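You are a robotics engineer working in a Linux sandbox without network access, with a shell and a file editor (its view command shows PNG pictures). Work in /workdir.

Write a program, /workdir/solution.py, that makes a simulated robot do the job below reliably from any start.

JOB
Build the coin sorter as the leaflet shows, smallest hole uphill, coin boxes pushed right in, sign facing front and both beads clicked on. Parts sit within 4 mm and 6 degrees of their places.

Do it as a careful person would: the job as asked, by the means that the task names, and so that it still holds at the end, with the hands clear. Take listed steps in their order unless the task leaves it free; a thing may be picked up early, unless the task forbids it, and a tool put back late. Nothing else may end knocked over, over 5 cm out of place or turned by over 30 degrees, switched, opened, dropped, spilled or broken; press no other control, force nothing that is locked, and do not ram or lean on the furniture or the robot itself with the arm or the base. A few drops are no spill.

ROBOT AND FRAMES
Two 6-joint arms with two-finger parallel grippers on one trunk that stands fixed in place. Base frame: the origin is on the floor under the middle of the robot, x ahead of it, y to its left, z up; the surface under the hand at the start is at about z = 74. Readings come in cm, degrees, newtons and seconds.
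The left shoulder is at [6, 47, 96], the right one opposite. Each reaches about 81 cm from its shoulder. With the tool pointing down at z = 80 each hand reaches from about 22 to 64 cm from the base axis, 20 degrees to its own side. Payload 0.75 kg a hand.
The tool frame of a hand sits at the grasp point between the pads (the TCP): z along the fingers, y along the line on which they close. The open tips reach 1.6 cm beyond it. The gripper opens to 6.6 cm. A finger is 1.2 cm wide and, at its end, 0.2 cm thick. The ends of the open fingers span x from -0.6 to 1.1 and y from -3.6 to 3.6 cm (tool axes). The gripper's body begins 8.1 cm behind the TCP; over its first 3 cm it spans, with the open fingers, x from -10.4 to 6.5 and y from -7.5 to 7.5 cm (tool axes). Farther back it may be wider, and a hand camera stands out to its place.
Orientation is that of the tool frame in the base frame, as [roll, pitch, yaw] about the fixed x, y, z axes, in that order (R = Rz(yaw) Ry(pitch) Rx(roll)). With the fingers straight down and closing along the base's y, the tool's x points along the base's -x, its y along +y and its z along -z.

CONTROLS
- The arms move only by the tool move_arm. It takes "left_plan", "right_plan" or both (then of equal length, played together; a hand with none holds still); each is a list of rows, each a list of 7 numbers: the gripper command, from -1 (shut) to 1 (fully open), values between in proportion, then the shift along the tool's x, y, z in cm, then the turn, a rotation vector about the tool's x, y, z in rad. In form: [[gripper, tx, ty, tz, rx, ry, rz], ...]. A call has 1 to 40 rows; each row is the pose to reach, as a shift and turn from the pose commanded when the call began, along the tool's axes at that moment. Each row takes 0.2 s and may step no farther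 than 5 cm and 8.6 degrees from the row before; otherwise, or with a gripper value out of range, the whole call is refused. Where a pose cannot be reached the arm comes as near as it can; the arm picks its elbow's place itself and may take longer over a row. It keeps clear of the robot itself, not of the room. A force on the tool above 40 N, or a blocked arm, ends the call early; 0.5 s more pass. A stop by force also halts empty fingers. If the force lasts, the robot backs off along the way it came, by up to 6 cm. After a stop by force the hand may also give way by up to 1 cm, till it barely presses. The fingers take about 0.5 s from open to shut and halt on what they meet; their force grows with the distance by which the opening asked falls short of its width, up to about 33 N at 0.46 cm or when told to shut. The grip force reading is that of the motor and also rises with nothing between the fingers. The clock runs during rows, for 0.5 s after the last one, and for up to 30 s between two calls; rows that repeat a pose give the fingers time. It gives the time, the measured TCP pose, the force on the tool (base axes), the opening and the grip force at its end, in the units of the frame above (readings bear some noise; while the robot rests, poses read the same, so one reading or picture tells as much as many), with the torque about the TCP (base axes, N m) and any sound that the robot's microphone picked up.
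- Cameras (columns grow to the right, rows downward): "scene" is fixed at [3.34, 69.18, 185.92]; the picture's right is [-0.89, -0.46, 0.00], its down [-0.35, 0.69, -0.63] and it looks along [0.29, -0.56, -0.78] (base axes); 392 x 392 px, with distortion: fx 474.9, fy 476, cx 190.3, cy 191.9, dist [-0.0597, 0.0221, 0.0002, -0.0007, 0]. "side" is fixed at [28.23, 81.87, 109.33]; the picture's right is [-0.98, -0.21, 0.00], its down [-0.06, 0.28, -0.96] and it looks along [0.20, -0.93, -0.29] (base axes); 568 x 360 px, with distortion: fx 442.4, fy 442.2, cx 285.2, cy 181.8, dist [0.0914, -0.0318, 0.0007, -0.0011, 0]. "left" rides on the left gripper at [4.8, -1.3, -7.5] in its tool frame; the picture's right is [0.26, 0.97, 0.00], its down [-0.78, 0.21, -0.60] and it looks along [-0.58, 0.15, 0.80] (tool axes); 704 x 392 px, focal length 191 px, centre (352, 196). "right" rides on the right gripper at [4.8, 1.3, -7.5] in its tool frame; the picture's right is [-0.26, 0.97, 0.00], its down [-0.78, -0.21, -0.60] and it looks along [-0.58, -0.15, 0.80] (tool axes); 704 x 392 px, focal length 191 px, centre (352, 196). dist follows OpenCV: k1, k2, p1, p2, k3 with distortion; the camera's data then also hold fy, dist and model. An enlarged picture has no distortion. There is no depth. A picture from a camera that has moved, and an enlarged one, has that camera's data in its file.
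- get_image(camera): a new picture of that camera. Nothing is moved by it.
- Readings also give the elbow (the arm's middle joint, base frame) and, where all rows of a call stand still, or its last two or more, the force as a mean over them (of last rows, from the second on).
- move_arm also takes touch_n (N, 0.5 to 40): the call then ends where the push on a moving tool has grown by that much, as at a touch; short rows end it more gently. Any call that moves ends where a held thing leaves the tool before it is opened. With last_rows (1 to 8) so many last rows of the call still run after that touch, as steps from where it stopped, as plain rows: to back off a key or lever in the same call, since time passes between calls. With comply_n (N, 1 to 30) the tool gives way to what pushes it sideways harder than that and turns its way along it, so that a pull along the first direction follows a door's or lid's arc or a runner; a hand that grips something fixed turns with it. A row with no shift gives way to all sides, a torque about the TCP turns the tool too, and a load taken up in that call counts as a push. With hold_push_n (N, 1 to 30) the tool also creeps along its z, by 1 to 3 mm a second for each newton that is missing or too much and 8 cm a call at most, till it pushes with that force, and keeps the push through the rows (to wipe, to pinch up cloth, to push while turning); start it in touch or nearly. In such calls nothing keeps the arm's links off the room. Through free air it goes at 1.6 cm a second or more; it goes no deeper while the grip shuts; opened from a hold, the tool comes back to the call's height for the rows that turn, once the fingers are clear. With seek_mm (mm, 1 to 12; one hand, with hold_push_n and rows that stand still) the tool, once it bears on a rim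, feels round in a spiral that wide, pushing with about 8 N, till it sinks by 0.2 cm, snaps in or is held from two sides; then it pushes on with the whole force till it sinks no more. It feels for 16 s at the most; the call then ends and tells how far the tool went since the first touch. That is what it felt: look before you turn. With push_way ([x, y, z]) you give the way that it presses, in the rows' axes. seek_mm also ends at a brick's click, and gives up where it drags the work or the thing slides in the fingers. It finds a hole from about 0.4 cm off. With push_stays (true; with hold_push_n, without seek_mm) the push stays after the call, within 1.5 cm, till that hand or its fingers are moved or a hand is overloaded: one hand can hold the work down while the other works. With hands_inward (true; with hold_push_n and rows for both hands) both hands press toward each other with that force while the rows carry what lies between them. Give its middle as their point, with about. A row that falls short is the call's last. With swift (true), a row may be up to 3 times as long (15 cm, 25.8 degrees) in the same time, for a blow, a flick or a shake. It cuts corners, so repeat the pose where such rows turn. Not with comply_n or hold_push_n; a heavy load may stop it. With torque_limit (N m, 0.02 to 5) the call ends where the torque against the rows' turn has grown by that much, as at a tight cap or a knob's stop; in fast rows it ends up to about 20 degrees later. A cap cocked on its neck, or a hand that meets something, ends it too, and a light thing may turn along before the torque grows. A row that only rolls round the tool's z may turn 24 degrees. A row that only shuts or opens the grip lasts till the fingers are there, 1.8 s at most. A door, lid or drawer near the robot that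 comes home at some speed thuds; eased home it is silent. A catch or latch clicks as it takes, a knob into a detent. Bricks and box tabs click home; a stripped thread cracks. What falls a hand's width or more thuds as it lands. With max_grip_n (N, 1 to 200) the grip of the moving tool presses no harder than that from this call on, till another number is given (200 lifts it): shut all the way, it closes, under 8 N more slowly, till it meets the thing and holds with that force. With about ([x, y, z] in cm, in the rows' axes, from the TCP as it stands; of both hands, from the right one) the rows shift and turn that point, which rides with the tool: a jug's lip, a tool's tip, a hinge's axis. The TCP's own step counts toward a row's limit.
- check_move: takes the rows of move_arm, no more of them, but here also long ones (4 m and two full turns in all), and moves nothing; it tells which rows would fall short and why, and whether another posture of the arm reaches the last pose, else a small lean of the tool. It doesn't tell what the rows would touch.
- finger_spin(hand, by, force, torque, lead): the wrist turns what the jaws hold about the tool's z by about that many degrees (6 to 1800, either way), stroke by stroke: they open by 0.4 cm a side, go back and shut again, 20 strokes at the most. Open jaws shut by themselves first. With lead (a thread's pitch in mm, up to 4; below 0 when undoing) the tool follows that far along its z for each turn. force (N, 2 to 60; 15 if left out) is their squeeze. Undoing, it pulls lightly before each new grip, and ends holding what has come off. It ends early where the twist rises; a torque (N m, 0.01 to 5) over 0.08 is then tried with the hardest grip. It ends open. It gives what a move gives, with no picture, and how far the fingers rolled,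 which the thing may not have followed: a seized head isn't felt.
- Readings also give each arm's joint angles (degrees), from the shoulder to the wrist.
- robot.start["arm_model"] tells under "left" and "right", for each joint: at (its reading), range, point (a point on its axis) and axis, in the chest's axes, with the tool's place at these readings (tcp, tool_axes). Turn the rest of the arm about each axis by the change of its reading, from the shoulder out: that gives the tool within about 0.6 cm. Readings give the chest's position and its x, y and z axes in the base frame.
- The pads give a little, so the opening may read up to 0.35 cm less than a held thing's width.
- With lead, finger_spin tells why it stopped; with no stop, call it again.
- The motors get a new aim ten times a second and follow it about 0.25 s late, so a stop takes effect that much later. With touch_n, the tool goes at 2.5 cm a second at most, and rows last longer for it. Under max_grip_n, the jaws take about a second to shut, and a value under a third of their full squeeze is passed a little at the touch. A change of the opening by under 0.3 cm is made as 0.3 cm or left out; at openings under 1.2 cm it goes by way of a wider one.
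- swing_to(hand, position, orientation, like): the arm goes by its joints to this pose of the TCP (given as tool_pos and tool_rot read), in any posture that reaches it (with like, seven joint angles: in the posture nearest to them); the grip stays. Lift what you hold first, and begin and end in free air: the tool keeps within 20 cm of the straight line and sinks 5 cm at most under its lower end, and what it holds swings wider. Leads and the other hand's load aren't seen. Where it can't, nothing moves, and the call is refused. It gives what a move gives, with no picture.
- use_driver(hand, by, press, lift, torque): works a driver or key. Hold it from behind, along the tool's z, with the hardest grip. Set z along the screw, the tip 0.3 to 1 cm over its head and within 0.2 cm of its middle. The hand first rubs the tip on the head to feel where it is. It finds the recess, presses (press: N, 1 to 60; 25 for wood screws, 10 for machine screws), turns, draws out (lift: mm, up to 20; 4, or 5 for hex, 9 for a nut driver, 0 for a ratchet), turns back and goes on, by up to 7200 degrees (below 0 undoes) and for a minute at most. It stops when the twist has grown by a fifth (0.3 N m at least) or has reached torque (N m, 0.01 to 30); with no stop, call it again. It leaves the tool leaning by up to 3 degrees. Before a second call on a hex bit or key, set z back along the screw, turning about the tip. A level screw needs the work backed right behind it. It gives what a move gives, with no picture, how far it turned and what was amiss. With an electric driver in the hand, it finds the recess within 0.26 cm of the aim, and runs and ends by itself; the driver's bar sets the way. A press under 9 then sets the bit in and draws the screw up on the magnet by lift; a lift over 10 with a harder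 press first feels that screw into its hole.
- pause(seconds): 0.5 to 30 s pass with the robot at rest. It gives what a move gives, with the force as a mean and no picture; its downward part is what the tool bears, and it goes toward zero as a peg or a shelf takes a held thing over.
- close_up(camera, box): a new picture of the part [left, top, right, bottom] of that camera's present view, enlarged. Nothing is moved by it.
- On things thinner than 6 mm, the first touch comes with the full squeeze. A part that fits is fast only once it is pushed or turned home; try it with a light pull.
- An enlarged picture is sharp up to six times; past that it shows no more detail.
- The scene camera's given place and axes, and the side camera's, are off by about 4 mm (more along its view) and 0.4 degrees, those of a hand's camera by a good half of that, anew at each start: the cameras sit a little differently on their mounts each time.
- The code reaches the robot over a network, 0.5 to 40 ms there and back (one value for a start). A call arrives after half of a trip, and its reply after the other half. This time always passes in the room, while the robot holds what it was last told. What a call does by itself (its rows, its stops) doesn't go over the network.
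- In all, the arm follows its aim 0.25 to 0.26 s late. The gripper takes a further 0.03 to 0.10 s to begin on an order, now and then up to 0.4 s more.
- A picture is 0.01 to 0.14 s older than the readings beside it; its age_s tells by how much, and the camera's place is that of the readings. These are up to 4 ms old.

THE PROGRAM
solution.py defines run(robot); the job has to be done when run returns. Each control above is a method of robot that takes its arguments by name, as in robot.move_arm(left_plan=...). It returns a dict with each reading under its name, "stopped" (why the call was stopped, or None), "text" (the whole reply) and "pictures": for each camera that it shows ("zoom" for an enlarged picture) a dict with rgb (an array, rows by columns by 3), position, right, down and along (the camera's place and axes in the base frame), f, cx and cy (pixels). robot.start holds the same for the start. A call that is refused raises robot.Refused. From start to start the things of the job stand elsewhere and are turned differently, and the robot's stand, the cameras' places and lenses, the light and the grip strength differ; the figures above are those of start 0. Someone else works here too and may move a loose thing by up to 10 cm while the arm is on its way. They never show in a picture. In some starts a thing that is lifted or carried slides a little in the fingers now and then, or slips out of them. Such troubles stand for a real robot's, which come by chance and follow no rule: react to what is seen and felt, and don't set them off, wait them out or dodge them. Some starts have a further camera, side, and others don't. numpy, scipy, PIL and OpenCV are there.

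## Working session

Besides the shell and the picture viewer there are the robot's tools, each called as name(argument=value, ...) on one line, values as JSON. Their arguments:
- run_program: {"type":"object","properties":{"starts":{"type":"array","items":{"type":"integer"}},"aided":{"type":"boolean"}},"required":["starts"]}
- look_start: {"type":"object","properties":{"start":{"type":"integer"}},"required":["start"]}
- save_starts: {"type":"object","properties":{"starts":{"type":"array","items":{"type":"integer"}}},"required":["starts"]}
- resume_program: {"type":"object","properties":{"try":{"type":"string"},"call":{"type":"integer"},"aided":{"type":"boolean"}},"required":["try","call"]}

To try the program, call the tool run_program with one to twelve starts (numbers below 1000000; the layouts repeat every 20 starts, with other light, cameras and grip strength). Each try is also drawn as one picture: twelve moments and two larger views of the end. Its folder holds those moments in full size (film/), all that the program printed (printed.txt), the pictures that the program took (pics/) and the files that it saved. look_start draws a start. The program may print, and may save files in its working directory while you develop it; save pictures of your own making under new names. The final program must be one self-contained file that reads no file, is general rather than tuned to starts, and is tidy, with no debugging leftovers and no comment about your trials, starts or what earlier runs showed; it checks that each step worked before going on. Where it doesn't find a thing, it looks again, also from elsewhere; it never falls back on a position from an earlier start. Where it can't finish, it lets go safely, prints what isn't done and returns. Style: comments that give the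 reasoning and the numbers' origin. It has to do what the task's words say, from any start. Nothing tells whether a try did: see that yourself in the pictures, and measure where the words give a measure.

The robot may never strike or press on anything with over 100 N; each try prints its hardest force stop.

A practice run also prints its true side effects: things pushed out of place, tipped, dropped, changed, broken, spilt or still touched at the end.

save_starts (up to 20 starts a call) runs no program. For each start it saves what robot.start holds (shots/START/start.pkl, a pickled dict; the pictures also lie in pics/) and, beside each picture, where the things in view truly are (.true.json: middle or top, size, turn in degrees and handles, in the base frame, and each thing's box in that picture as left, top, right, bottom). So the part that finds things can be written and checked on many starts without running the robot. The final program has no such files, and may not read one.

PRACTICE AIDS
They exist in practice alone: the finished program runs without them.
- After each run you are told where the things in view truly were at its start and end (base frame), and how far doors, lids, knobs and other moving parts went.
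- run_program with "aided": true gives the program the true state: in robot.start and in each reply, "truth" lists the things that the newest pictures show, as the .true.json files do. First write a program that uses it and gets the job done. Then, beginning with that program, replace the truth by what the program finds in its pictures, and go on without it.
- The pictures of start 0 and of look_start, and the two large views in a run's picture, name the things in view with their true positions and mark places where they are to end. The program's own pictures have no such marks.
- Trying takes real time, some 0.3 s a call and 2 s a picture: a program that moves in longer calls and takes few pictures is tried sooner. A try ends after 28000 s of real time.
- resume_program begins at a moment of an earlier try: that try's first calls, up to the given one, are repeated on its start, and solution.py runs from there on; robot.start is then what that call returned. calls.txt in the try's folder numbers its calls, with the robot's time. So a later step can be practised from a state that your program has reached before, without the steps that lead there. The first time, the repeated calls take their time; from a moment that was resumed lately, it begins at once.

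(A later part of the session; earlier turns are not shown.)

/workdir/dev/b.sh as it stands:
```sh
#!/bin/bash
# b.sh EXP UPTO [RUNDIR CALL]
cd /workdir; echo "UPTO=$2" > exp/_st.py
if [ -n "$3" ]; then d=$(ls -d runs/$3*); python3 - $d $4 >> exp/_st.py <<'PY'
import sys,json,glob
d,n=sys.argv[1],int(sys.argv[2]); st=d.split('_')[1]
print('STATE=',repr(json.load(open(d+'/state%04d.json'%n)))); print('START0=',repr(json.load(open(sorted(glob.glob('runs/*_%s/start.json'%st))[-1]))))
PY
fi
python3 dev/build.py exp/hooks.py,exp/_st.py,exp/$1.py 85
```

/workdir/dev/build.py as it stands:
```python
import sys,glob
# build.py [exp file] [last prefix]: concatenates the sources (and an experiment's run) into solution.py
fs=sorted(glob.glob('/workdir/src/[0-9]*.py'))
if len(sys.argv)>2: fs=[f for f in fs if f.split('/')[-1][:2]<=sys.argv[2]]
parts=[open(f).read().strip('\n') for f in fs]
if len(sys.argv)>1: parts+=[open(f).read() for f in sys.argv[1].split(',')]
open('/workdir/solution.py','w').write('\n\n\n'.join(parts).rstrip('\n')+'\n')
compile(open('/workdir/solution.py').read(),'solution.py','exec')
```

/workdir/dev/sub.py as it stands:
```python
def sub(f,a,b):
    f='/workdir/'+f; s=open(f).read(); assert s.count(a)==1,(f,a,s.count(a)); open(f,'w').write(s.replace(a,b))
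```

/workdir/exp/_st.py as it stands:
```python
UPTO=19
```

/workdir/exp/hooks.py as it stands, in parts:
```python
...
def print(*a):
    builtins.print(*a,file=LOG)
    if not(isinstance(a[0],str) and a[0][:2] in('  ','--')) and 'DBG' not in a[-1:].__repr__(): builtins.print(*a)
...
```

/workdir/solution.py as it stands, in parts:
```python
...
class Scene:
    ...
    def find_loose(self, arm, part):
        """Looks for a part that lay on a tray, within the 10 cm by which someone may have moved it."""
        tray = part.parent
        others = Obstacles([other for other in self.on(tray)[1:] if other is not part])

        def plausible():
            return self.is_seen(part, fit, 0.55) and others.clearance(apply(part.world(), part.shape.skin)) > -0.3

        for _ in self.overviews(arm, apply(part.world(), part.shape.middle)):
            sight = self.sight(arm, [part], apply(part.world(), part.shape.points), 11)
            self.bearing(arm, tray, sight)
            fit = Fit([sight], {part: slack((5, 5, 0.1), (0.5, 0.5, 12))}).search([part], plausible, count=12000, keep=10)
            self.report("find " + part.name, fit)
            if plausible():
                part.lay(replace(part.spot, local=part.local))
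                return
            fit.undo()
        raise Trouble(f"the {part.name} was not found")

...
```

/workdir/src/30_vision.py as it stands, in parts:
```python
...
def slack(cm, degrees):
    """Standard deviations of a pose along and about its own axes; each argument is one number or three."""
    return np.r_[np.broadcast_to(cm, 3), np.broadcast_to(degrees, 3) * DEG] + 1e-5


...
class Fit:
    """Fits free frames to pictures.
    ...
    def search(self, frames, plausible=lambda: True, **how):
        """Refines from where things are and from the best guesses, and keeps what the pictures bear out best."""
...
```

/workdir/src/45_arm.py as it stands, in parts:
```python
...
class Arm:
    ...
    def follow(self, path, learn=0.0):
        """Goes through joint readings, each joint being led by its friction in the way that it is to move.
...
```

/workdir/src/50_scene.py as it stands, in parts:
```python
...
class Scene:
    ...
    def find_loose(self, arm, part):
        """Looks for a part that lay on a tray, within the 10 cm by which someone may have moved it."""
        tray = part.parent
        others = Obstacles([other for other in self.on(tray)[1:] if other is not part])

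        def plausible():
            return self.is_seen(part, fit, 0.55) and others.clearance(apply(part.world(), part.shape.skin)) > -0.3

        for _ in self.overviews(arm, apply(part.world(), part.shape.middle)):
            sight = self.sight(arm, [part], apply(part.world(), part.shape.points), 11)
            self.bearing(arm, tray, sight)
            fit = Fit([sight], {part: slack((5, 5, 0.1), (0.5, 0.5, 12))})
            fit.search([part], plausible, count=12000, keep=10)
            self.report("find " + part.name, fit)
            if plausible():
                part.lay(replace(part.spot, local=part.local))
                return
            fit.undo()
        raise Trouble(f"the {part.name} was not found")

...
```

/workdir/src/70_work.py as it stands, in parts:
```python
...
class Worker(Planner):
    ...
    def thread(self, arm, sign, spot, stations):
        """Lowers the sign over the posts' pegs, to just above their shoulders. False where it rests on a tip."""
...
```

run_program(starts=[1,3,8,12,14,15])

```text
start 1: the program ran to its end; ended at 2825 s after 1672 calls; force stops 0; side effects: none; picture: runs/036_start1/film.png
truly, at the start (base frame, cm): stop wall middle [47.6, -36.7, 77.7], turned -93.0 degrees; upright rib middle [66.0, 18.7, 81.0], turned -90.0 degrees; upright rib middle [66.0, 33.7, 80.5], turned -90.0 degrees; upright rib middle [66.0, 13.7, 80.1], turned -90.0 degrees; upright rib middle [66.0, 23.7, 79.6], turned -90.0 degrees; upright rib middle [66.0, 28.7, 79.6], turned -90.0 degrees; holed ramp middle [42.1, -36.4, 75.6], turned -93.0 degrees; side rail middle [63.0, -37.5, 80.0], turned -93.0 degrees; side rail middle [58.2, -37.3, 80.0], turned -93.0 degrees; coin slot block middle [43.2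, 29.7, 75.6], turned 0.0 degrees; coin box middle [53.7, 20.3, 76.1], turned -90.0 degrees; coin box middle [53.7, 33.9, 76.1], turned -90.0 degrees; coin box middle [53.7, 13.5, 76.1], turned -90.0 degrees; coin box middle [53.7, 27.1, 76.1], turned -90.0 degrees; sign post middle [68.4, -32.8, 84.1], turned -93.0 degrees; sign post middle [67.8, -42.8, 84.1], turned -93.0 degrees
truly, at the end (base frame, cm): stop wall middle [54.4, -8.8, 77.5], turned -92.0 degrees; upright rib middle [49.7, 1.8, 80.8], turned -92.0 degrees; upright rib middle [49.6, -3.3, 80.3], turned -92.0 degrees; upright rib middle [49.4, -8.5, 79.9], turned -92.0 degrees; upright rib middle [49.2, -13.7, 79.4], turned -92.0 degrees; upright rib middle [49.0, -19.0, 79.4], turned -92.0 degrees; holed ramp middle [49.4, -7.0, 85.2], turned -92.0 degrees; side rail middle [46.5, -7.6, 84.9], turned -92.0 degrees; side rail middle [52.3, -7.8, 84.9], turned -92.0 degrees; coin slot block middle [49.8, 2.0, 90.0], turned 88.0 degrees; coin box middle [49.0, -0.8, 77.4], turned -92.0 degrees; coin box middle [48.8, -6.0, 77.4], turned -92.0 degrees; coin box middle [48.6, -11.1, 77.4], turned -92.0 degrees; coin box middle [48.4, -16.3, 77.4], turned -92.0 degrees; sign post middle [56.0, -16.3, 85.4], turned -137.0 degrees; sign post middle [56.5, -1.3, 85.4], turned -77.0 degrees
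The coin sorter is built.

start 3: the program ran to its end; ended at 1357 s after 758 calls; force stops 0; side effects: none; picture: runs/036_start3/film.png
truly, at the start (base frame, cm): stop wall middle [48.0, -35.7, 77.7], turned -90.0 degrees; upright rib middle [66.0, 18.7, 81.0], turned -90.0 degrees; upright rib middle [66.0, 33.7, 80.5], turned -90.0 degrees; upright rib middle [66.0, 13.7, 80.1], turned -90.0 degrees; upright rib middle [66.0, 23.7, 79.6], turned -90.0 degrees; upright rib middle [66.0, 28.7, 79.6], turned -90.0 degrees; holed ramp middle [42.5, -35.7, 75.6], turned -90.0 degrees; side rail middle [63.4, -35.7, 80.0], turned -90.0 degrees; side rail middle [58.6, -35.7, 80.0], turned -90.0 degrees; coin slot block middle [43.2, 29.7, 75.6], turned 0.0 degrees; coin box middle [53.7, 20.3, 76.1], turned -90.0 degrees; coin box middle [53.7, 33.9, 76.1], turned -90.0 degrees; coin box middle [53.7, 13.5, 76.1], turned -90.0 degrees; coin box middle [53.7, 27.1, 76.1], turned -90.0 degrees; sign post middle [68.5, -30.7, 84.1], turned -90.0 degrees; sign post middle [68.5, -40.7, 84.1], turned -90.0 degrees
truly, at the end (base frame, cm): stop wall middle [54.6, -8.7, 77.5], turned -91.0 degrees; upright rib middle [49.8, 1.9, 80.8], turned -92.0 degrees; upright rib middle [49.6, -3.3, 80.3], turned -92.0 degrees; upright rib middle [49.5, -8.5, 79.9], turned -91.0 degrees; upright rib middle [49.3, -13.6, 79.5], turned -92.0 degrees; upright rib middle [49.2, -18.9, 79.4], turned -91.0 degrees; holed ramp middle [49.5, -6.9, 85.2], turned -92.0 degrees; side rail middle [46.6, -7.5, 84.9], turned -92.0 degrees; side rail middle [52.4, -7.7, 84.9], turned -92.0 degrees; coin slot block middle [49.9, 2.1, 90.0], turned 88.0 degrees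; coin box middle [53.8, 20.3, 76.1], turned -90.0 degrees; coin box middle [47.9, 32.4, 76.1], turned -90.0 degrees; coin box middle [48.8, -11.1, 77.4], turned -92.0 degrees; coin box middle [48.7, -16.3, 77.4], turned -91.0 degrees; sign post middle [68.4, -30.7, 84.1], turned -90.0 degrees; sign post middle [68.4, -40.7, 84.1], turned -90.0 degrees
Mishap: the yellow box is not where it was.
TROUBLE crash NameError: cannot access free variable 'fit' where it is not associated with a value in enclosing scope. Did you mean: 'Fit'?

start 8: the program ran to its end; ended at 2471 s after 1381 calls; force stops 0; side effects: none; picture: runs/036_start8/film.png
truly, at the start (base frame, cm): stop wall middle [43.0, -40.7, 77.7], turned -90.0 degrees; upright rib middle [61.0, 13.7, 81.0], turned -90.0 degrees; upright rib middle [61.0, 28.7, 80.5], turned -90.0 degrees; upright rib middle [61.0, 8.7, 80.1], turned -90.0 degrees; upright rib middle [61.0, 18.7, 79.6], turned -90.0 degrees; upright rib middle [61.0, 23.7, 79.6], turned -90.0 degrees; holed ramp middle [37.5, -40.7, 75.6], turned -90.0 degrees; side rail middle [58.4, -40.7, 80.0], turned -90.0 degrees; side rail middle [53.6, -40.7, 80.0], turned -90.0 degrees; coin slot block middle [38.2, 24.7, 75.6], turned 0.0 degrees; coin box middle [48.7, 15.3, 76.1], turned -90.0 degrees; coin box middle [48.7, 28.9, 76.1], turned -90.0 degrees; coin box middle [48.7, 8.5, 76.1], turned -90.0 degrees; coin box middle [48.7, 22.1, 76.1], turned -90.0 degrees; sign post middle [63.5, -35.7, 84.1], turned -90.0 degrees; sign post middle [63.5, -45.7, 84.1], turned -90.0 degrees
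truly, at the end (base frame, cm): stop wall middle [53.7, -11.3, 77.5], turned -91.0 degrees; upright rib middle [48.9, -0.8, 80.8], turned -92.0 degrees; upright rib middle [48.8, -6.0, 80.3], turned -91.0 degrees; upright rib middle [48.7, -11.1, 79.9], turned -91.0 degrees; upright rib middle [48.6, -16.3, 79.4], turned -91.0 degrees; upright rib middle [48.5, -21.6, 79.4], turned -91.0 degrees; holed ramp middle [48.7, -9.6, 85.2], turned -91.0 degrees; side rail middle [45.8, -10.2, 84.9], turned -91.0 degrees; side rail middle [51.6, -10.4, 84.9], turned -91.0 degrees; coin slot block middle [48.9, -0.5, 90.0], turned 89.0 degrees; coin box middle [48.2, -3.3, 77.4], turned -91.0 degrees; coin box middle [48.1, -8.5, 77.4], turned -91.0 degrees; coin box middle [47.9, -13.7, 77.4], turned -91.0 degrees; coin box middle [47.7, -18.9, 77.4], turned -92.0 degrees; sign post middle [55.4, -18.8, 85.4], turned -137.0 degrees; sign post middle [55.7, -3.8, 85.4], turned -61.0 degrees
The coin sorter is built.

start 12: the program ran to its end; ended at 2689 s after 1511 calls; force stops 0; side effects: none; picture: runs/036_start12/film.png
truly, at the start (base frame, cm): stop wall middle [32.7, -42.9, 77.7], turned -88.0 degrees; upright rib middle [51.0, 13.7, 81.0], turned -90.0 degrees; upright rib middle [51.0, 28.7, 80.5], turned -90.0 degrees; upright rib middle [51.0, 8.7, 80.1], turned -90.0 degrees; upright rib middle [51.0, 18.7, 79.6], turned -90.0 degrees; upright rib middle [51.0, 23.7, 79.6], turned -90.0 degrees; holed ramp middle [27.2, -43.0, 75.6], turned -88.0 degrees; side rail middle [48.1, -42.4, 80.0], turned -88.0 degrees; side rail middle [43.3, -42.6, 80.0], turned -88.0 degrees; coin slot block middle [28.2, 24.7, 75.6], turned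 0.0 degrees; coin box middle [38.7, 15.3, 76.1], turned -90.0 degrees; coin box middle [38.7, 28.9, 76.1], turned -90.0 degrees; coin box middle [38.7, 8.5, 76.1], turned -90.0 degrees; coin box middle [38.7, 22.1, 76.1], turned -90.0 degrees; sign post middle [53.0, -37.3, 84.1], turned -88.0 degrees; sign post middle [53.3, -47.3, 84.1], turned -88.0 degrees
truly, at the end (base frame, cm): stop wall middle [53.0, -11.4, 77.5], turned -93.0 degrees; upright rib middle [48.5, -0.8, 80.8], turned -93.0 degrees; upright rib middle [48.2, -6.0, 80.3], turned -93.0 degrees; upright rib middle [48.0, -11.2, 79.9], turned -93.0 degrees; upright rib middle [47.8, -16.3, 79.4], turned -93.0 degrees; upright rib middle [47.5, -21.6, 79.4], turned -93.0 degrees; holed ramp middle [48.1, -9.6, 85.2], turned -93.0 degrees; side rail middle [45.2, -10.2, 84.9], turned -93.0 degrees; side rail middle [50.9, -10.5, 84.9], turned -93.0 degrees; coin slot block middle [48.4, -0.6, 90.0], turned 87.0 degrees; coin box middle [47.7, -3.2, 77.4], turned -93.0 degrees; coin box middle [47.5, -8.5, 77.4], turned -93.0 degrees; coin box middle [47.2, -13.7, 77.4], turned -93.0 degrees; coin box middle [46.9, -18.8, 77.4], turned -93.0 degrees; sign post middle [54.5, -19.0, 85.4], turned -138.0 degrees; sign post middle [55.2, -4.0, 85.4], turned -93.0 degrees
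Mishap: the board did not follow the hand.
Mishap: the board did not follow the hand.
The coin sorter is built.

start 14: the program ran to its end; ended at 1398 s after 785 calls; force stops 0; side effects: none; picture: runs/036_start14/film.png
truly, at the start (base frame, cm): stop wall middle [32.5, -37.2, 77.7], turned -91.0 degrees; upright rib middle [51.0, 18.7, 81.0], turned -90.0 degrees; upright rib middle [51.0, 33.7, 80.5], turned -90.0 degrees; upright rib middle [51.0, 13.7, 80.1], turned -90.0 degrees; upright rib middle [51.0, 23.7, 79.6], turned -90.0 degrees; upright rib middle [51.0, 28.7, 79.6], turned -90.0 degrees; holed ramp middle [27.0, -37.1, 75.6], turned -91.0 degrees; side rail middle [47.9, -37.5, 80.0], turned -91.0 degrees; side rail middle [43.1, -37.4, 80.0], turned -91.0 degrees; coin slot block middle [28.2, 29.7, 75.6], turned 0.0 degrees; coin box middle [38.7, 20.3, 76.1], turned -90.0 degrees; coin box middle [38.7, 33.9, 76.1], turned -90.0 degrees; coin box middle [38.7, 13.5, 76.1], turned -90.0 degrees; coin box middle [38.7, 27.1, 76.1], turned -90.0 degrees; sign post middle [53.1, -32.6, 84.1], turned -91.0 degrees; sign post middle [52.9, -42.5, 84.1], turned -91.0 degrees
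truly, at the end (base frame, cm): stop wall middle [52.0, -5.7, 77.5], turned -88.0 degrees; upright rib middle [46.6, 4.5, 80.8], turned -88.0 degrees; upright rib middle [46.8, -0.7, 80.3], turned -88.0 degrees; upright rib middle [47.0, -5.9, 79.9], turned -88.0 degrees; upright rib middle [47.2, -11.1, 79.5], turned -89.0 degrees; upright rib middle [47.4, -16.3, 79.4], turned -87.0 degrees; holed ramp middle [46.9, -4.3, 85.2], turned -88.0 degrees; side rail middle [44.1, -5.2, 84.9], turned -88.0 degrees; side rail middle [49.9, -5.0, 84.9], turned -88.0 degrees; coin slot block middle [46.6, 4.7, 90.0], turned -88.0 degrees; coin box middle [38.8, 20.3, 76.1], turned -90.0 degrees; coin box middle [29.5, 32.6, 76.1], turned -90.0 degrees; coin box middle [46.4, -8.5, 77.4], turned -88.0 degrees; coin box middle [46.6, -13.7, 77.4], turned -88.0 degrees; sign post middle [53.1, -32.6, 84.1], turned -91.0 degrees; sign post middle [53.0, -42.6, 84.1], turned -91.0 degrees
Mishap: the board is not where it was.
Mishap: the yellow box is not where it was.
TROUBLE crash NameError: cannot access free variable 'fit' where it is not associated with a value in enclosing scope. Did you mean: 'Fit'?

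start 15: the program ran to its end; ended at 968 s after 540 calls; force stops 0; side effects: none; picture: runs/036_start15/film.png
truly, at the start (base frame, cm): stop wall middle [42.5, -42.1, 77.7], turned -92.0 degrees; upright rib middle [61.0, 13.7, 81.0], turned -90.0 degrees; upright rib middle [61.0, 28.7, 80.5], turned -90.0 degrees; upright rib middle [61.0, 8.7, 80.1], turned -90.0 degrees; upright rib middle [61.0, 18.7, 79.6], turned -90.0 degrees; upright rib middle [61.0, 23.7, 79.6], turned -90.0 degrees; holed ramp middle [37.0, -41.9, 75.6], turned -92.0 degrees; side rail middle [57.9, -42.8, 80.0], turned -92.0 degrees; side rail middle [53.1, -42.6, 80.0], turned -92.0 degrees; coin slot block middle [38.2, 24.7, 75.6], turned 0.0 degrees; coin box middle [48.7, 15.3, 76.1], turned -90.0 degrees; coin box middle [48.7, 28.9, 76.1], turned -90.0 degrees; coin box middle [48.7, 8.5, 76.1], turned -90.0 degrees; coin box middle [48.7, 22.1, 76.1], turned -90.0 degrees; sign post middle [63.2, -38.0, 84.1], turned -92.0 degrees; sign post middle [62.7, -48.0, 84.1], turned -92.0 degrees
truly, at the end (base frame, cm): stop wall middle [53.7, -11.4, 77.5], turned -92.0 degrees; upright rib middle [48.9, -0.8, 80.8], turned -92.0 degrees; upright rib middle [48.7, -6.1, 80.3], turned -92.0 degrees; upright rib middle [48.6, -11.2, 79.9], turned -92.0 degrees; upright rib middle [48.4, -16.5, 79.4], turned -92.0 degrees; upright rib middle [48.2, -21.7, 79.4], turned -92.0 degrees; holed ramp middle [48.5, -9.7, 85.2], turned -92.0 degrees; side rail middle [45.7, -10.3, 84.9], turned -92.0 degrees; side rail middle [51.4, -10.5, 84.9], turned -92.0 degrees; coin slot block middle [38.1, 27.7, 75.6], turned 0.0 degrees; coin box middle [48.7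, 15.3, 76.1], turned -90.0 degrees; coin box middle [48.7, 28.9, 76.1], turned -90.0 degrees; coin box middle [48.7, 8.5, 76.1], turned -90.0 degrees; coin box middle [48.7, 22.1, 76.1], turned -90.0 degrees; sign post middle [63.1, -38.0, 84.1], turned -92.0 degrees; sign post middle [62.7, -48.0, 84.1], turned -92.0 degrees
Mishap: the slot block is not where it was.
TROUBLE crash NameError: cannot access free variable 'fit' where it is not associated with a value in enclosing scope. Did you mean: 'Fit'?
```

```bash
cd /workdir
python3 - <<'E'
import sys; sys.path.insert(0,'dev')
from sub import sub
f='src/50_scene.py'
sub(f,"""            fit = Fit([sight], {part: slack((5, 5, 0.1), (0.5, 0.5, 12))}).search([part], plausible, count=12000, keep=10)
""","""            fit = Fit([sight], {part: slack((5, 5, 0.1), (0.5, 0.5, 12))})
            fit.search([part], plausible, count=12000, keep=10)
""")
E
python3 dev/s.py 036; for s in 3 14 15; do echo == $s; grep -B3 -A14 "Mishap" runs/036_start$s/log.txt | cut -c1-190; grep checkpoint runs/036_start$s/log.txt | tail -1; done
```

```text
036_start1 [1656 clock 2777 cpu 454] rib5Rx2 rib4Rx2 rib3Lx2[slide#109(0.6,0.2,1), slide#113(-0.7,-0.2,0)] rigposRx10 sigRx10[slide#459(0.1,-0.1,-5)] rigbeaL[dbt#504] lefbeaL[The coin sorter is built.]
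036_start12 [1495 clock 2640 cpu 406] start[!!the board did not follow the hand., !!the board did not follow the hand.] stowalRx2 rib3Lx4 rib1Lx2 sigRx8[slide#470(-0.5,-0.4,1)] lefbeaR[slide#521(0.1,-0.1,4), The coin sorter is built.]
036_start14 [766 clock 1355 cpu 199] stowalRx2 rib4Lx2 slobloL[dbt#204, !!the board is not where it was.] yelboxL[!!the yellow box is not where it was., !!crash NameError: cannot access free variable fit where it is not associated with a value i]
036_start15 [517 clock 928 cpu 138] rib5Rx2 slobloL[!!the slot block is not where it was., !!crash NameError: cannot access free variable fit where it is not associated with a value i]
036_start3 [738 clock 1310 cpu 235] stowalRx2 rib5Lx2 yelboxL[!!the yellow box is not where it was., !!crash NameError: cannot access free variable fit where it is not associated with a value i]
036_start8 [1365 clock 2424 cpu 370] rib5Rx2 rib4Lx2 rib1Lx2 slobloLx2 sigRx2 lefbeaR[The coin sorter is built.]
== 3
== yellow box left lean 50 [-5.5  0.   1.7] to [0.25 2.6  0.  ]
  #314 bearing 0.52/484 left ha[ 0.02 -0.01 -0.12 -0.23 -0.27 -0.09] left tr[ 0.  0.  -0.  -0.  0.  -0.01]
  #315 locate yellow box 0.55/491 left ha[-0.05 -0.02 0.05 0.04 -0.03 0.19] yellow [-0.01 -0.09 -0.02 0.17 0.42 -0.04] yellow box 0.19/152
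Mishap: the yellow box is not where it was.
  #316 find left tray 0.68/269 left tr[ 0.04 -0.41 -0.  0.  -0.  -0.18] left ha[-0.11 0.02 -0.38 0.72 0.27 -0.31]
  #317 find left tray 0.69/280 left tr[ 0.03 3.42 -0.  -0.  -0.  -0.54] left ha[-0.16 -0.21 -0.35 0.56 0.39 -0.04]
  #318 find left tray 0.69/290 left tr[ 0.02 -4.08 0.  0.  -0.  0.01] left ha[-0.06 0.24 -0.39 0.55 0.31 -0.5 ]
  #319 find left tray 0.68/288 left tr[ 3.77 -0.49 -0.  0.  -0.  -0.3 ] left ha[ 0.11 -0.03 -0.44 0.8  0.35 -0.29]
  #320 find left tray 0.67/268 left tr[ 3.8  3.4 -0.  -0.  -0.  -0.59] left ha[ 0.06 -0.26 -0.41 0.5  0.35 0.04]
  #321 find left tray 0.67/280 left tr[ 3.78 -4.09 -0.  0.  -0.  -0.05] left ha[ 0.15 0.19 -0.49 0.5  0.32 -0.43]
  #322 find left tray 0.67/290 left tr[-3.73 -0.24 -0.  0.  -0.  -0.16] left ha[-0.33 0.06 -0.3  0.47 0.34 -0.28]
  #323 find left tray 0.67/257 left tr[-3.7  3.44 -0.  -0.  -0.  -0.46] left ha[-0.36 -0.16 -0.23 0.56 0.26 -0.09]
  #324 find left tray 0.67/301 left tr[-3.75 -4.05 -0.  0.  -0.  0.1 ] left ha[-0.29 0.29 -0.33 0.56 0.29 -0.56]
  #325 stock yellow box 0.59/814 left ha[-0.18 -0.35 -0.2 -0.51 0.06 -0.09] yellow [ 0.49 0.28 0.02 -0.12 -0.09 0.78] yellow box 0.18/287
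  #326 stock red box 0.52/819 left ha[-0.37 -0.48 0.26 -0.58 -0.01 -0.3 ] red box[ 0.09 -0.06 0.  0.4  0.65 0.33] red box 0.82/275
  #327 stock right bead 0.81/253 left ha[-0.26 -0.55 0.37 -0.82 0.01 0.5 ] right b[-0.04 0.04 -0.01 -0.34 -0.12 0.27] right bead 0.94/77
  #328 stock left bead 0.84/206 left ha[-0.26 -0.52 0.28 -0.87 0.16 -0.08] left be[-0.02 -0.02 -0.  -0.15 0.03 0.12] left bead 0.97/64
  #329 bearing 0.67/646 left ha[ 0.18 0.02 0.25 -0.02 -0.34 0.11] left tr[ 0. -0. 0. 0. 0. 0.]
-- checkpoint 738 clock 1310 cpu 235
== 14
seen [ 0.08 0.01 0.02 0.36 -0.83 0.07]
  #204 bearing doubtful 0.76/670 right h[-0.39 -0.27 -0.2 -0.93 1.51 0.73] board[-0.16 -0.06 -0.  0.  -0.  -0.11]
  #205 bearing 0.77/668 right h[-0.27 -0.01 -0.32 -0.96 1.53 0.77] board[-0.46 -0.19 -0.  0.  -0.  -0.16]
Mishap: the board is not where it was.
  #206 find board 0.82/524 board[-0.42 -0.14 0.  -0.  -0.  -0.58] right h[ 0.03 -0.  0.18 -0.41 0.39 -0.01]
  #207 again slot block 0.81/24 slot bl[ 0.04 -0.02 0.05 1.37 -0.61 0.54] slot block 0.81/24
== slot block left lean 35 [0.  0.  1.3] to [ 0.   10.6  13.14]
  #208 bearing 0.82/940 left ha[ 0.31 -0.28 -0.2  0.93 1.09 0.19] board[ 0.04 0.03 0.  0.  -0.  0.02]
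  #209 locate slot block 0.86/934 left ha[-0.02 0.05 0.02 0.22 0.1 -0.01] slot bl[-0.04 0.03 0.01 -0.9  0.66 0.19] slot block 0.90/166
  #210 bearing 0.84/814 left ha[ 0.07 -0.06 0.02 0.02 0.15 -0.07] board[ 0.01 0.01 0.  0.  -0.  -0.03]
  #211 locate slot block 0.84/811 left ha[-0.  -0.  0.  0.02 0.03 -0. ] slot bl[-0.03 -0.03 0.01 -0.25 0.25 -0.29] slot block 0.86/195
pinch miss [ 0.19 -0.03  0.18]
opening 4.33
stations [array([ -5.68, -25.05,  14.88]), array([-33.47,  -1.68,  13.45])]
  #212 bearing 0.79/452 right h[ 0.08 -0.02 -0.03 -0.69 0.41 0.74] board[ 0.  0.02 0.  -0.  -0.  0.04]
  #213 search slot block 0.81/948 left ha[0.04 0.  0.  0.39 0.02 0.14] pads[-0.12 0.03 0.11 -0.11 0.1 -0.09] slot block 0.80/346
  #214 work slot block 0.86/1413 left ha[ 0.02 0.01 -0.02 -0.04 -0.05 -0.1 ] pads[-0.01 0.03 0.01 -0.13 -0.12 -0.03] slot block 0.82/348
  #215 bearing 0.84/403 right h[ 0.01 0.03 -0.06 -0.03 -0.03 0. ] board[ 0.02 0.02 -0.  -0.  0.  -0.01]
--
== yellow box left lean 35 [-5.5  0.   1.7] to [0.25 2.6  0.  ]
  #315 bearing 0.48/391 left ha[ 0.55 0.45 0.16 1.25 -0.93 -1.41] left tr[ 0.02 -0.02 0.  0.  0.  -0.02]
  #316 locate yellow box 0.50/399 left ha[-0.11 -0.04 0.07 -0.09 0.15 0.17] yellow [ 0.06 -0.06 -0.01 -0.16 0.51 -0.13] yellow box 0.32/160
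Mishap: the yellow box is not where it was.
  #317 find left tray 0.71/303 left tr[-0.23 -0.3 -0.  -0.  -0.  -0.08] left ha[-0.07 0.02 -0.2 -0.12 0.56 -0.01]
  #318 find left tray 0.69/285 left tr[-0.18 3.49 -0.  -0.  -0.  -0.38] left ha[-0.13 -0.2 -0.17 -0.26 0.53 0.26]
  #319 find left tray 0.69/276 left tr[-0.22 -3.98 -0.  0.  -0.  0.18] left ha[-0.  0.24 -0.21 -0.28 0.5 -0.18]
  #320 find left tray 0.70/287 left tr[ 3.58 -0.38 -0.  -0.  -0.  -0.13] left ha[ 0.14 -0.04 -0.28 -0.06 0.43 0.06]
  #321 find left tray 0.69/304 left tr[ 3.51 3.57 0.  -0.  -0.  -0.39] left ha[ 0.08 -0.28 -0.23 -0.38 0.71 0.39]
  #322 find left tray 0.68/291 left tr[ 3.5 -3.88 -0.  -0.  -0.  0.05] left ha[ 0.21 0.17 -0.27 -0.49 0.67 -0.03]
  #323 find left tray 0.69/270 left tr[-4.  -0.18 -0.  -0.  -0.  -0.04] left ha[-0.28 0.09 -0.11 -0.3  0.63 -0.03]
  #324 find left tray 0.67/301 left tr[-3.98 3.56 -0.  -0.  -0.  -0.21] left ha[-0.35 -0.14 -0.11 -0.24 0.59 0.2 ]
  #325 find left tray 0.72/273 left tr[-3.94 -3.97 -0.  0.  -0.  0.19] left ha[-0.22 0.31 -0.16 -0.29 0.44 -0.27]
  #326 stock yellow box 0.52/759 left ha[-0.23 -0.34 -0.22 -0.4  0.21 -0.23] yellow [-0.05 0.27 0.  -0.15 -0.34 2.68] yellow box 0.11/301
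  #327 stock red box 0.52/835 left ha[-0.15 -0.11 0.03 -0.21 -0.09 -0.1 ] red box[0.02 0.2 0.02 0.58 0.26 0.07] red box 0.80/283
  #328 stock right bead 0.59/266 left ha[-0.16 -0.28 0.3 -0.13 0.04 0.4 ] right b[-0.15 0.1 -0.01 -0.29 0.01 -0.34] right bead 0.96/73
  #329 stock left bead 0.65/213 left ha[-0.27 -0.59 0.23 -0.84 0.23 -0.24] left be[ 0.27 -0.35 0.01 0.02 0.06 -0.15] left bead 0.37/69
  #330 bearing 0.67/592 left ha[ 0.03 -0.08 0.34 -0.06 -0.21 -0.06] left tr[-0.  0.  0.  0.  0.  -0.01]
-- checkpoint 766 clock 1355 cpu 199
== 15
== slot block left lean 40 [0.  0.  1.3] to [ 0.   10.6  13.14]
  #199 bearing 0.60/803 left ha[ 0.43 -0.13 -0.49 -1.04 0.94 -0.2 ] left tr[ 0.  -0.02 -0.  -0.  0.  -0. ]
  #200 locate slot block 0.61/771 left ha[ 0.02 -0.01 -0.  -0.02 -0.01 0.09] slot bl[-0.06 -0.08 0.02 1.4  0.53 0.46] slot block 0.18/166
Mishap: the slot block is not where it was.
  #201 find left tray 0.73/474 left tr[-0.19 -0.08 0.  0.  0.  -0.16] left ha[-0.  0.  -0.  0.01 -0.22 -0.02]
  #202 stock slot block 0.43/618 left ha[-0.17 -0.15 0.1 -0.26 0.34 -0.04] slot bl[ 0.13 -0.04 -0.  0.04 0.04 0.21] slot block 0.16/225
  #203 stock green box 0.79/1043 left ha[ 0.16 0.15 0.07 0.43 -0.48 -0.04] green b[-0.  -0.02 0.04 0.  0.16 0.14] green box 0.78/299
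  #204 stock blue box 0.76/1400 left ha[ 0.19 0.17 0.17 0.46 -0.62 0.08] blue bo[-0.03 -0.02 0.01 -0.31 0.37 -0.18] blue box 0.86/237
  #205 stock yellow box 0.74/1171 left ha[-0.08 -0.12 -0.13 -0.2  0.08 0.07] yellow [ 0.05 0.08 0.05 -0.61 -0.06 -0.08] yellow box 0.79/277
  #206 stock red box 0.76/1352 left ha[ 0.16 0.17 0.15 0.5 -0.57 0.02] red box[-0.01 0.01 0.02 0.09 0.23 0.02] red box 0.81/277
  #207 stock right bead 0.72/301 left ha[ 0.05 0.35 0.21 1.  -0.31 0.23] right b[-0.04 -0.06 0.  -0.18 0.38 -0.43] right bead 0.94/82
  #208 stock left bead 0.62/374 left ha[-0.08 -0.29 0.16 -0.56 0.12 -0.1 ] left be[-0.03 -0.02 0.  0.11 0.15 0.08] left bead 0.96/81
  #209 bearing 0.75/985 left ha[ 0.18 -0.27 -0.1  0.42 -0.98 0.25] left tr[ 0.01 0.01 -0.  -0.  0.  -0.02]
Traceback (most recent call last):
  File "solution.py", line 2166, in run
    S.assemble()
    ~~~~~~~~~~^^
  File "solution.py", line 2056, in assemble
-- checkpoint 517 clock 928 cpu 138
```

```bash
cd /workdir; cat > dev/t17.py <<'E'
import sys,glob,numpy as np
np.set_printoptions(precision=2,suppress=True,linewidth=200,floatmode='fixed',sign=' ')
for d in sorted(glob.glob('/workdir/runs/%s*'%sys.argv[1])):
    R=[eval(l) for l in open(d+'/moves.txt')]
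    for arm in('left','right'):
        r=[x for x in R if x[0]==arm and x[2] in (0.45,0.5)]
        q0,goal,q,aim,h0,h,trail,fr,sag=(np.array([x[k] for x in r]) for k in range(5,14))
        held=np.array([bool(x[3]) for x in r])
        e=q-(aim-sag)   # reading minus (command less sag) = -friction*heading - bias
        out=[];res=[];raw=[]
        for j in range(6):
            m=(np.abs(h[:,j])==1)&(np.abs(q[:,j]-q0[:,j])>0.03)
            A=np.c_[-fr[m,j]*h[m,j],np.ones(m.sum())]; c=np.linalg.lstsq(A,e[m,j],rcond=None)[0]
            out.append(c); res.append(1.48*np.median(np.abs(e[m,j]-A@c))); raw.append(1.48*np.median(np.abs((goal-q)[m,j])))
        out=np.array(out); print(d[-8:],arm[0],len(r),'fr x',out[:,0],'bias',out[:,1],'res',np.array(res),'now',np.array(raw))
E
python3 dev/t17.py 036; grep -n -B12 "#204 bearing doubt" runs/036_start14/log.txt | cut -c1-170; grep -A12 "rehearsed" runs/036_start12/log.txt | grep -v "^--$" | head -40 | cut -c1-170; dev/b.sh e5 19 036_start3 738
```

```text
6_start1 l 106 fr x [ 0.87  0.93  0.71  0.38  1.31  0.47] bias [-0.11  0.47  0.36 -0.29  0.03  0.12] res [ 0.12  0.20  0.34  0.27  0.24  0.30] now [ 0.11  0.18  0.25  0.31  0.25  0.33]
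6_start1 r 215 fr x [ 1.05  0.98  1.30  1.00  1.01  1.20] bias [-0.12  0.32  0.00 -0.21  0.11  0.09] res [ 0.09  0.20  0.32  0.35  0.24  0.32] now [ 0.08  0.15  0.31  0.26  0.24  0.30]
_start12 l 99 fr x [ 1.22  1.02  1.11  0.22  1.15  0.26] bias [-0.08  0.37  0.05  0.09 -0.09  0.14] res [ 0.10  0.20  0.33  0.31  0.22  0.41] now [ 0.11  0.17  0.36  0.27  0.25  0.41]
_start12 r 177 fr x [ 0.90  1.02  1.14  1.29  1.13  1.21] bias [-0.02  0.30  0.05 -0.12  0.13  0.05] res [ 0.10  0.21  0.25  0.41  0.23  0.27] now [ 0.08  0.15  0.24  0.22  0.22  0.27]
_start14 l 75 fr x [ 1.00  1.08  1.25  0.75  0.83  0.96] bias [ 0.05  0.38 -0.07  0.15 -0.04  0.01] res [ 0.08  0.17  0.18  0.21  0.29  0.26] now [ 0.08  0.14  0.22  0.23  0.25  0.33]
_start14 r 56 fr x [ 0.60  1.04  0.89  1.44  0.86  1.43] bias [ 0.01  0.38 -0.12  0.03  0.17 -0.08] res [ 0.09  0.15  0.17  0.41  0.18  0.37] now [ 0.07  0.10  0.19  0.33  0.24  0.41]
_start15 l 39 fr x [ 1.06  1.10  1.22  0.67  0.72  1.72] bias [ 0.00  0.39 -0.04  0.17 -0.02 -0.10] res [ 0.08  0.21  0.35  0.30  0.30  0.46] now [ 0.10  0.19  0.31  0.33  0.29  0.48]
_start15 r 69 fr x [ 0.91  0.93  1.19  1.26  0.83  1.43] bias [-0.12  0.30 -0.07  0.01  0.17 -0.15] res [ 0.09  0.16  0.19  0.37  0.24  0.31] now [ 0.06  0.17  0.23  0.31  0.19  0.39]
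6_start3 l 57 fr x [ 1.02  1.03  1.08  1.01  1.31  1.39] bias [-0.18  0.56  0.32 -0.25 -0.04  0.01] res [ 0.11  0.14  0.48  0.28  0.24  0.38] now [ 0.08  0.10  0.26  0.27  0.17  0.31]
6_start3 r 55 fr x [ 0.97  1.02  0.79  1.32  0.84  1.06] bias [ 0.05  0.42 -0.07  0.17  0.10 -0.08] res [ 0.07  0.14  0.23  0.32  0.24  0.35] now [ 0.09  0.10  0.15  0.29  0.26  0.34]
6_start8 l 81 fr x [ 1.20  0.91  1.01  0.80  1.42  0.80] bias [ 0.07  0.16  0.41  0.03 -0.01  0.28] res [ 0.08  0.17  0.36  0.33  0.19  0.41] now [ 0.10  0.20  0.26  0.36  0.18  0.35]
6_start8 r 128 fr x [ 0.69  0.91  0.85  1.15  0.90  1.15] bias [ 0.00  0.37 -0.24 -0.04  0.17 -0.03] res [ 0.12  0.18  0.28  0.42  0.25  0.40] now [ 0.11  0.14  0.27  0.34  0.26  0.37]
327-  #196 bearing 0.84/436 right h[ 0.19 -0.03 0.12 0.03 -0.16 -0.19] board[-0.  0.  0.  -0.  0.  -0.01]
328-  #197 search slot block 0.84/960 left ha[ 0.03 0.1 -0.03 -0.15 0.21 -0.24] pads[-0.01 0.03 0.03 0.03 0.59 0.35] slot block 0.83/347
329-  #198 work slot block 0.86/1413 left ha[ 0.01 0.01 -0.02 -0.  -0.12 -0.01] pads[ 0.  0.03 -0.01 0.16 -0.05 0.35] slot block 0.85/344
330-  #199 bearing 0.84/407 right h[ 0.03 -0.02 -0.06 -0.04 -0.15 -0.03] board[-0.  0.03 -0.  -0.  0.  -0.06]
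331-  #200 work slot block 0.85/1375 left ha[ 0.03 0.05 0.01 -0.1  0.07 -0.02] pads[ 0.  0.03 0.  -0.02 -0.05 0.42] slot block 0.80/366
332-settled -0.04180252526793956 0.008122911272262338 -0.031429671676434984
333- in 0.3 [-0.02  0.02  0.07]
334- in 0.0 [-0.01  0.02  0.1 ]
335-  #201 bearing 0.69/381 right h[ 0.16 0.38 0.14 1.15 -0.69 -0.8 ] board[ 0.2 -0.03 0.  -0.  0.  0.3 ]
336-  #202 search slot block 0.75/871 left ha[ 0.01 0.06 -0.03 -0.56 -1.32 0.05] pads[-0.  0.03 0.01 -0.32 0.71 0.56] slot block 0.82/344
337-  #203 work slot block 0.85/1241 left ha[-0.03 -0.04 0.06 -0.21 0.26 0.05] pads[ 0.  0.02 -0.03 0.11 -0.03 0.28] slot block 0.87/334
338-seen [ 0.08 0.01 0.02 0.36 -0.83 0.07]
339:  #204 bearing doubtful 0.76/670 right h[-0.39 -0.27 -0.2 -0.93 1.51 0.73] board[-0.16 -0.06 -0.  0.  -0.  -0.11]
rehearsed [ 48.   -10.62] 81.95067006575499
  #6 bearing 0.96/408 right h[ 0.51 0.42 -0.35 -2.94 0.52 1.77] board[ 0.02 -0.01 0.  -0.  -0.  -0.02]
  #7 locate board 0.97/403 right h[-0. 0. 0. -0. 0. -0.] board[-0.  -0.  0.  0.  -0.  -0.01]
  #8 bearing 0.96/382 right h[ 0.04 0.12 -0.01 -0.07 0.05 0.1 ] board[ 0.  -0.01 0.  -0.  -0.  -0. ]
  #9 locate board 0.95/384 right h[-0. -0. 0. -0. 0. -0.] board[-0.  0.  -0.  -0.  -0.  -0.01]
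pinch miss [-0.08 -0.05  0.04]
opening 2.17
  #10 board moved 0.85/463 board[-1.08 0.67 -0.  0.  0.  1.99] right h[ 0.19 0.41 -0.11 0.27 0.16 0.39]
Mishap: the board did not follow the hand.
  #11 find board 0.98/256 board[ 0.34 -0.06 0.  -0.  -0.  0.62] right h[ 0.03 0.01 0.05 -0.43 0.15 0.28]
  #12 bearing 0.96/381 right h[-0.04 0.36 0.21 -0.19 -0.03 0.02] board[-0.02 -0.03 0.  0.  -0.  -0.04]
  #13 locate board 0.96/375 right h[-0. -0. 0. -0. 0. -0.] board[-0.  0.  0.  -0.  -0.  -0.01]
  #14 bearing 0.95/351 right h[-0.02 0.11 -0.  -0.02 0.1  0.11] board[-0.  -0.02 -0.  -0.  -0.  -0. ]
```

resume_program(try="036_start3", call=738)

```text
start 3: the program ran to its end; ended at 2483 s after 620 calls; force stops 0; side effects: none; picture: runs/037_start3/film.png
truly, at the start (base frame, cm): stop wall middle [48.0, -35.7, 77.7], turned -90.0 degrees; upright rib middle [66.0, 18.7, 81.0], turned -90.0 degrees; upright rib middle [66.0, 33.7, 80.5], turned -90.0 degrees; upright rib middle [66.0, 13.7, 80.1], turned -90.0 degrees; upright rib middle [66.0, 23.7, 79.6], turned -90.0 degrees; upright rib middle [66.0, 28.7, 79.6], turned -90.0 degrees; holed ramp middle [42.5, -35.7, 75.6], turned -90.0 degrees; side rail middle [63.4, -35.7, 80.0], turned -90.0 degrees; side rail middle [58.6, -35.7, 80.0], turned -90.0 degrees; coin slot block middle [43.2, 29.7, 75.6], turned 0.0 degrees; coin box middle [53.7, 20.3, 76.1], turned -90.0 degrees; coin box middle [53.7, 33.9, 76.1], turned -90.0 degrees; coin box middle [53.7, 13.5, 76.1], turned -90.0 degrees; coin box middle [53.7, 27.1, 76.1], turned -90.0 degrees; sign post middle [68.5, -30.7, 84.1], turned -90.0 degrees; sign post middle [68.5, -40.7, 84.1], turned -90.0 degrees
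truly, at the end (base frame, cm): stop wall middle [58.7, -9.1, 77.5], turned -92.0 degrees; upright rib middle [54.0, 1.2, 80.8], turned -92.0 degrees; upright rib middle [53.8, -4.0, 80.4], turned -92.0 degrees; upright rib middle [53.6, -9.2, 79.9], turned -92.0 degrees; upright rib middle [53.4, -14.4, 79.5], turned -92.0 degrees; upright rib middle [53.2, -19.7, 79.4], turned -92.0 degrees; holed ramp middle [53.6, -8.1, 85.1], turned -92.0 degrees; side rail middle [50.7, -8.5, 85.0], turned -92.0 degrees; side rail middle [56.5, -8.7, 85.0], turned -92.0 degrees; coin slot block middle [53.9, 1.1, 90.0], turned 88.0 degrees; coin box middle [53.3, -1.2, 77.4], turned -92.0 degrees; coin box middle [53.1, -6.4, 77.4], turned -92.0 degrees; coin box middle [52.8, -11.6, 77.4], turned -92.0 degrees; coin box middle [52.6, -16.8, 77.4], turned -92.0 degrees; sign post middle [60.3, -16.6, 85.4], turned -76.0 degrees; sign post middle [60.8, -1.6, 85.4], turned -107.0 degrees
Mishap: the yellow box is not where it was.
The coin sorter is built.
```

```bash
cd /workdir; python3 dev/s.py 037; grep -v "stock\|find left" runs/037_start3/log.txt | head -60 | cut -c1-170; grep -A22 "#10 board moved" runs/036_start12/log.txt | grep -A0 "moved\|find\|Mishap" | cut -c1-170
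```

```text
037_start3 [1343 clock 2439 cpu 197] yelboxL[!!the yellow box is not where it was.] yelboxLx3[dbt#344, dbt#351] lefposRx2 sigRx2[slide#466(0.7,0.6,1)] rigbeaL[slide#485(0.1,-0.1,9)] lefbeaL[The coin sorter is built.]
== yellow box left lean 50 [-5.5  0.   1.7] to [0.25 2.6  0.  ]
  #314 bearing 0.51/476 left ha[ 0.05 -0.  -0.13 -0.1 -0.28 -0.14] left tr[ 0.  0.  -0.  -0.  0.  -0.01]
  #315 locate yellow box 0.53/478 left ha[-0.05 -0.03 0.05 0.04 -0.03 0.21] yellow [ 0.01 -0.06 -0.02 0.15 0.46 0.04] yellow box 0.17/155
Mishap: the yellow box is not where it was.
  #329 bearing 0.66/652 left ha[ 0.19 -0.08 0.24 -0.35 -0.41 0.21] left tr[ 0.01 0.  0.  -0.  0.  -0.01]
  #330 find yellow box 0.91/204 yellow [-5.88 -1.49 -0.01 -0.31 0.01 -0.82] yellow box 0.91/204
  #331 bearing 0.79/750 left ha[-0.18 -0.58 0.13 -0.9 -0.32 0.22] left tr[ 0.  0.02 0.  -0.  0.  -0.05]
  #332 find right bead 0.98/30 right b[ 0.01 0.03 -0.01 0.01 -0.03 6.27] right bead 0.98/30
  #333 bearing 0.74/783 left ha[-0.08 -0.24 -0.16 -0.61 0.18 -0. ] left tr[ 0.  0.02 -0.  -0.  -0.  -0.06]
== yellow box left lean 45 [-5.5  0.   1.7] to [0.25 2.6  0.  ]
  #335 bearing 0.74/609 left ha[-0.16 -0.35 0.1  0.19 0.07 0.08] left tr[-0.01 0.02 -0.  -0.  -0.  -0.02]
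  #336 locate yellow box 0.75/595 left ha[ 0.  0.02 -0.01 0.04 -0.02 0. ] yellow [-0.01 0.05 0.03 0.19 -0.14 0.3 ] yellow box 0.82/184
  #337 bearing 0.65/427 left ha[-0.02 -0.13 0.13 0.46 -0.03 0.03] left tr[-0.02 0.03 0.  0.  0.  0.06]
  #338 locate yellow box 0.69/425 left ha[-0.  -0.04 0.02 -0.1 -0.04 -0.01] yellow [ 0.03 -0.04 -0.04 0.18 0.05 -0.11] yellow box 0.78/167
pinch miss [ 0.1   0.01 -0.03]
opening 1.75
stations [array([-12.97, -24.79,  23.08]), array([-50.72,  -2.56,  27.58])]
  #339 bearing 0.81/1209 right h[ 0.04 -0.04 -0.11 -0.05 0.07 0.04] board[-0.  0.01 -0.  -0.  -0.  -0.01]
  #340 search yellow box 0.85/574 left ha[ 0.01 -0.08 -0.28 -0.27 0.37 -0.14] pads[-0.04 -0.01 0.12 0.27 -0.85 0.17] yellow box 0.84/336
  #341 work yellow box 0.84/1798 left ha[-0.  -0.02 -0.02 -0.05 0.05 -0.03] pads[-0.  -0.01 0.  0.28 -0.02 0.11] yellow box 0.84/336
  #342 bearing 0.83/1177 right h[-0.01 0.23 -0.06 0.09 0.03 0.12] board[ 0.12 -0.04 -0.  0.  0.  0.42]
  #343 work yellow box 0.85/1880 left ha[ 0.11 0.06 -0.1  0.08 0.07 0.1 ] pads[ 0.02 0.  -0.01 -0.06 0.38 -0.16] yellow box 0.83/382
settled 0.016445891271150523 -0.020686893919370414 0.060361304752811235
 in 8.85 [-0.1  -0.07  0.08]
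  #344 bearing doubtful 0.80/1052 right h[ 0.29 0.92 -0.2 -0.27 0.23 -0.64] board[ 0.51 -0.02 -0.  0.  0.  0.39]
  #345 bearing 0.80/1069 right h[-0.01 0.03 -0.03 0.09 0.18 -0.1 ] board[ 1.66 -0.22 -0.  0.  0.  -0.26]
  #346 work yellow box 0.87/1837 left ha[ 0.03 -0.05 -0.01 -0.22 -0.07 -0.17] pads[ 0.  0.01 -0.07 0.15 3.03 0.5 ] yellow box 0.84/411
  #347 bearing 0.83/1063 right h[ 0.31 0.46 -0.23 -0.33 -0.08 -0.65] board[ 0.31 0.1 -0.  -0.  0.  -0.28]
  #348 bearing 0.89/239 right h[-0.23 -0.01 -1.3 -0.17 1.53 0.39] board[ 0.02 0.  -0.  -0.  -0.  -0. ]
  #349 work yellow box 0.82/2168 left ha[ 0.27 0.14 -0.21 0.32 -0.29 0.53] pads[-0.03 0.01 0.03 -0.06 1.72 -0.03] yellow box 0.70/417
settled 0.05663968052393442 0.005667792247334678 0.07346878179654742
 in 8.85 [0.56 0.44 0.11]
  #350 bearing 0.81/301 right h[ 0.2  0.11 -0.01 0.32 0.35 -0.23] board[ 0.09 -0.05 0.  0.  0.  0.35]
  #351 bearing doubtful 0.82/1020 right h[ 0.36 0.83 -0.31 -0.07 -0.03 -0.32] board[ 0.41 0.04 -0.  -0.  0.  0.47]
  #352 bearing 0.83/1001 right h[-0.03 0.03 -0.08 0.12 -0.07 -0.11] board[ 1.43 0.07 -0.  0.  0.  0.2 ]
  #353 work yellow box 0.81/2211 left ha[-0.04 -0.13 0.  -0.71 0.2 -0.76] pads[ 0.03 -0.01 -0.09 -0.07 2.38 0.09] yellow box 0.82/419
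  #354 bearing 0.82/1099 right h[ 0.03 -0.02 0.08 0.07 -0.07 -0.06] board[-0.01 -0.  0.  -0.  0.  -0.04]
  #355 bearing 0.87/347 right h[-0.27 0.01 -0.05 -0.28 -0.37 0.02] board[-0.04 -0.01 -0.  -0.  -0.  -0.02]
  #356 work yellow box 0.84/2359 left ha[-0.07 0.16 -0.03 0.37 0.34 0.4 ] pads[-0.05 0.01 0.07 -0.41 -1.29 -0.55] yellow box 0.76/417
settled 0.1283704041104985 -0.03573971063822816 -0.014125802955013334
 in 8.85 [0.11 0.37 0.04]
  #357 bearing 0.89/301 right h[-0.  -0.02 0.02 0.02 0.06 0.01] board[-0.01 0.01 0.  -0.  -0.  -0.04]
  #358 bearing 0.86/1130 right h[ 0.06 0.17 -0.13 0.07 -0.05 -0.22] board[ 0.08 0.02 -0.  0.  0.  0.03]
  #359 work yellow box 0.87/2310 left ha[ 0.07 -0.1  0.04 -0.54 -0.42 -0.43] pads[ 0.07 -0.03 -0.11 0.14 0.32 -0.06] yellow box 0.84/383
 in 7.59 [0.02 0.22 0.11]
 in 6.32 [0.1  0.18 0.11]
  #360 bearing 0.85/1218 right h[-0.01 -0.04 0.  -0.02 0.08 0.13] board[-0.02 0.  -0.  0.  -0.  0.04]
  #361 bearing 0.90/302 right h[-0.04 -0.  -0.02 0.01 -0.05 0.02] board[-0.01 -0.  -0.  -0.  -0.  0.02]
  #362 work yellow box 0.84/2488 left ha[ 0.01 0.18 -0.05 0.47 0.17 0.21] pads[ 0.01 -0.02 -0.01 0.06 -0.2 -0.04] yellow box 0.77/345
 in 5.06 [-0.01  0.26 -0.06]
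 in 3.79 [0.06 0.2  0.03]
  #363 bearing 0.89/300 right h[-0.03 -0.02 0.  0.02 0.13 -0.06] board[-0.01 0.01 -0.  0.  -0.  -0.08]
  #364 bearing 0.85/1254 right h[ 0.03 0.12 -0.09 0.04 -0.03 -0.15] board[ 0.07 0.01 -0.  0.  0.  0.02]
  #365 work yellow box 0.84/2446 left ha[-0.03 0.01 0.1 -0.36 -0.32 -0.14] pads[-0.03 -0.03 0.04 0.2  0.27 0.08] yellow box 0.79/285
 in 2.53 [-0.03  0.23 -0.04]
 in 1.26 [0.06 0.   0.01]
  #366 bearing 0.82/1261 right h[-0.03 0.02 -0.01 -0.  0.02 0.06] board[ 0.01 -0.01 -0.  0.  -0.  0.09]
  #367 bearing 0.92/440 right h[-0.1 -0.01 -0.03 0.04 0.  -0.03] board[-0.03 0.  -0.  0.  -0.  -0. ]
  #368 work yellow box 0.82/2555 left ha[ 0.04 0.  -0.06 -0.03 -0.03 -0.08] pads[ 0.05 -0.04 -0.09 0.15 -0.23 -0.07] yellow box 0.72/239
 in 0.0 [-0.07  0.14  0.11]
  #10 board moved 0.85/463 board[-1.08 0.67 -0.  0.  0.  1.99] right h[ 0.19 0.41 -0.11 0.27 0.16 0.39]
Mishap: the board did not follow the hand.
  #11 find board 0.98/256 board[ 0.34 -0.06 0.  -0.  -0.  0.62] right h[ 0.03 0.01 0.05 -0.43 0.15 0.28]
--
  #16 board moved 0.85/461 board[-0.69 0.7 -0.  0.  0.  1.27] right h[ 0.09 0.13 -0.12 0.15 0.02 0.14]
Mishap: the board did not follow the hand.
  #17 find board 0.98/255 board[ 0.18 -0.11 0.  0.  0.  0.38] right h[ 0.01 0.  0.03 0.06 0.02 -0. ]
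--
  #22 board moved 0.83/441 board[-0.35 0.49 -0.  0.  0.  0.11] right h[ 0.05 0.13 -0.02 0.12 -0.03 0.18]
```

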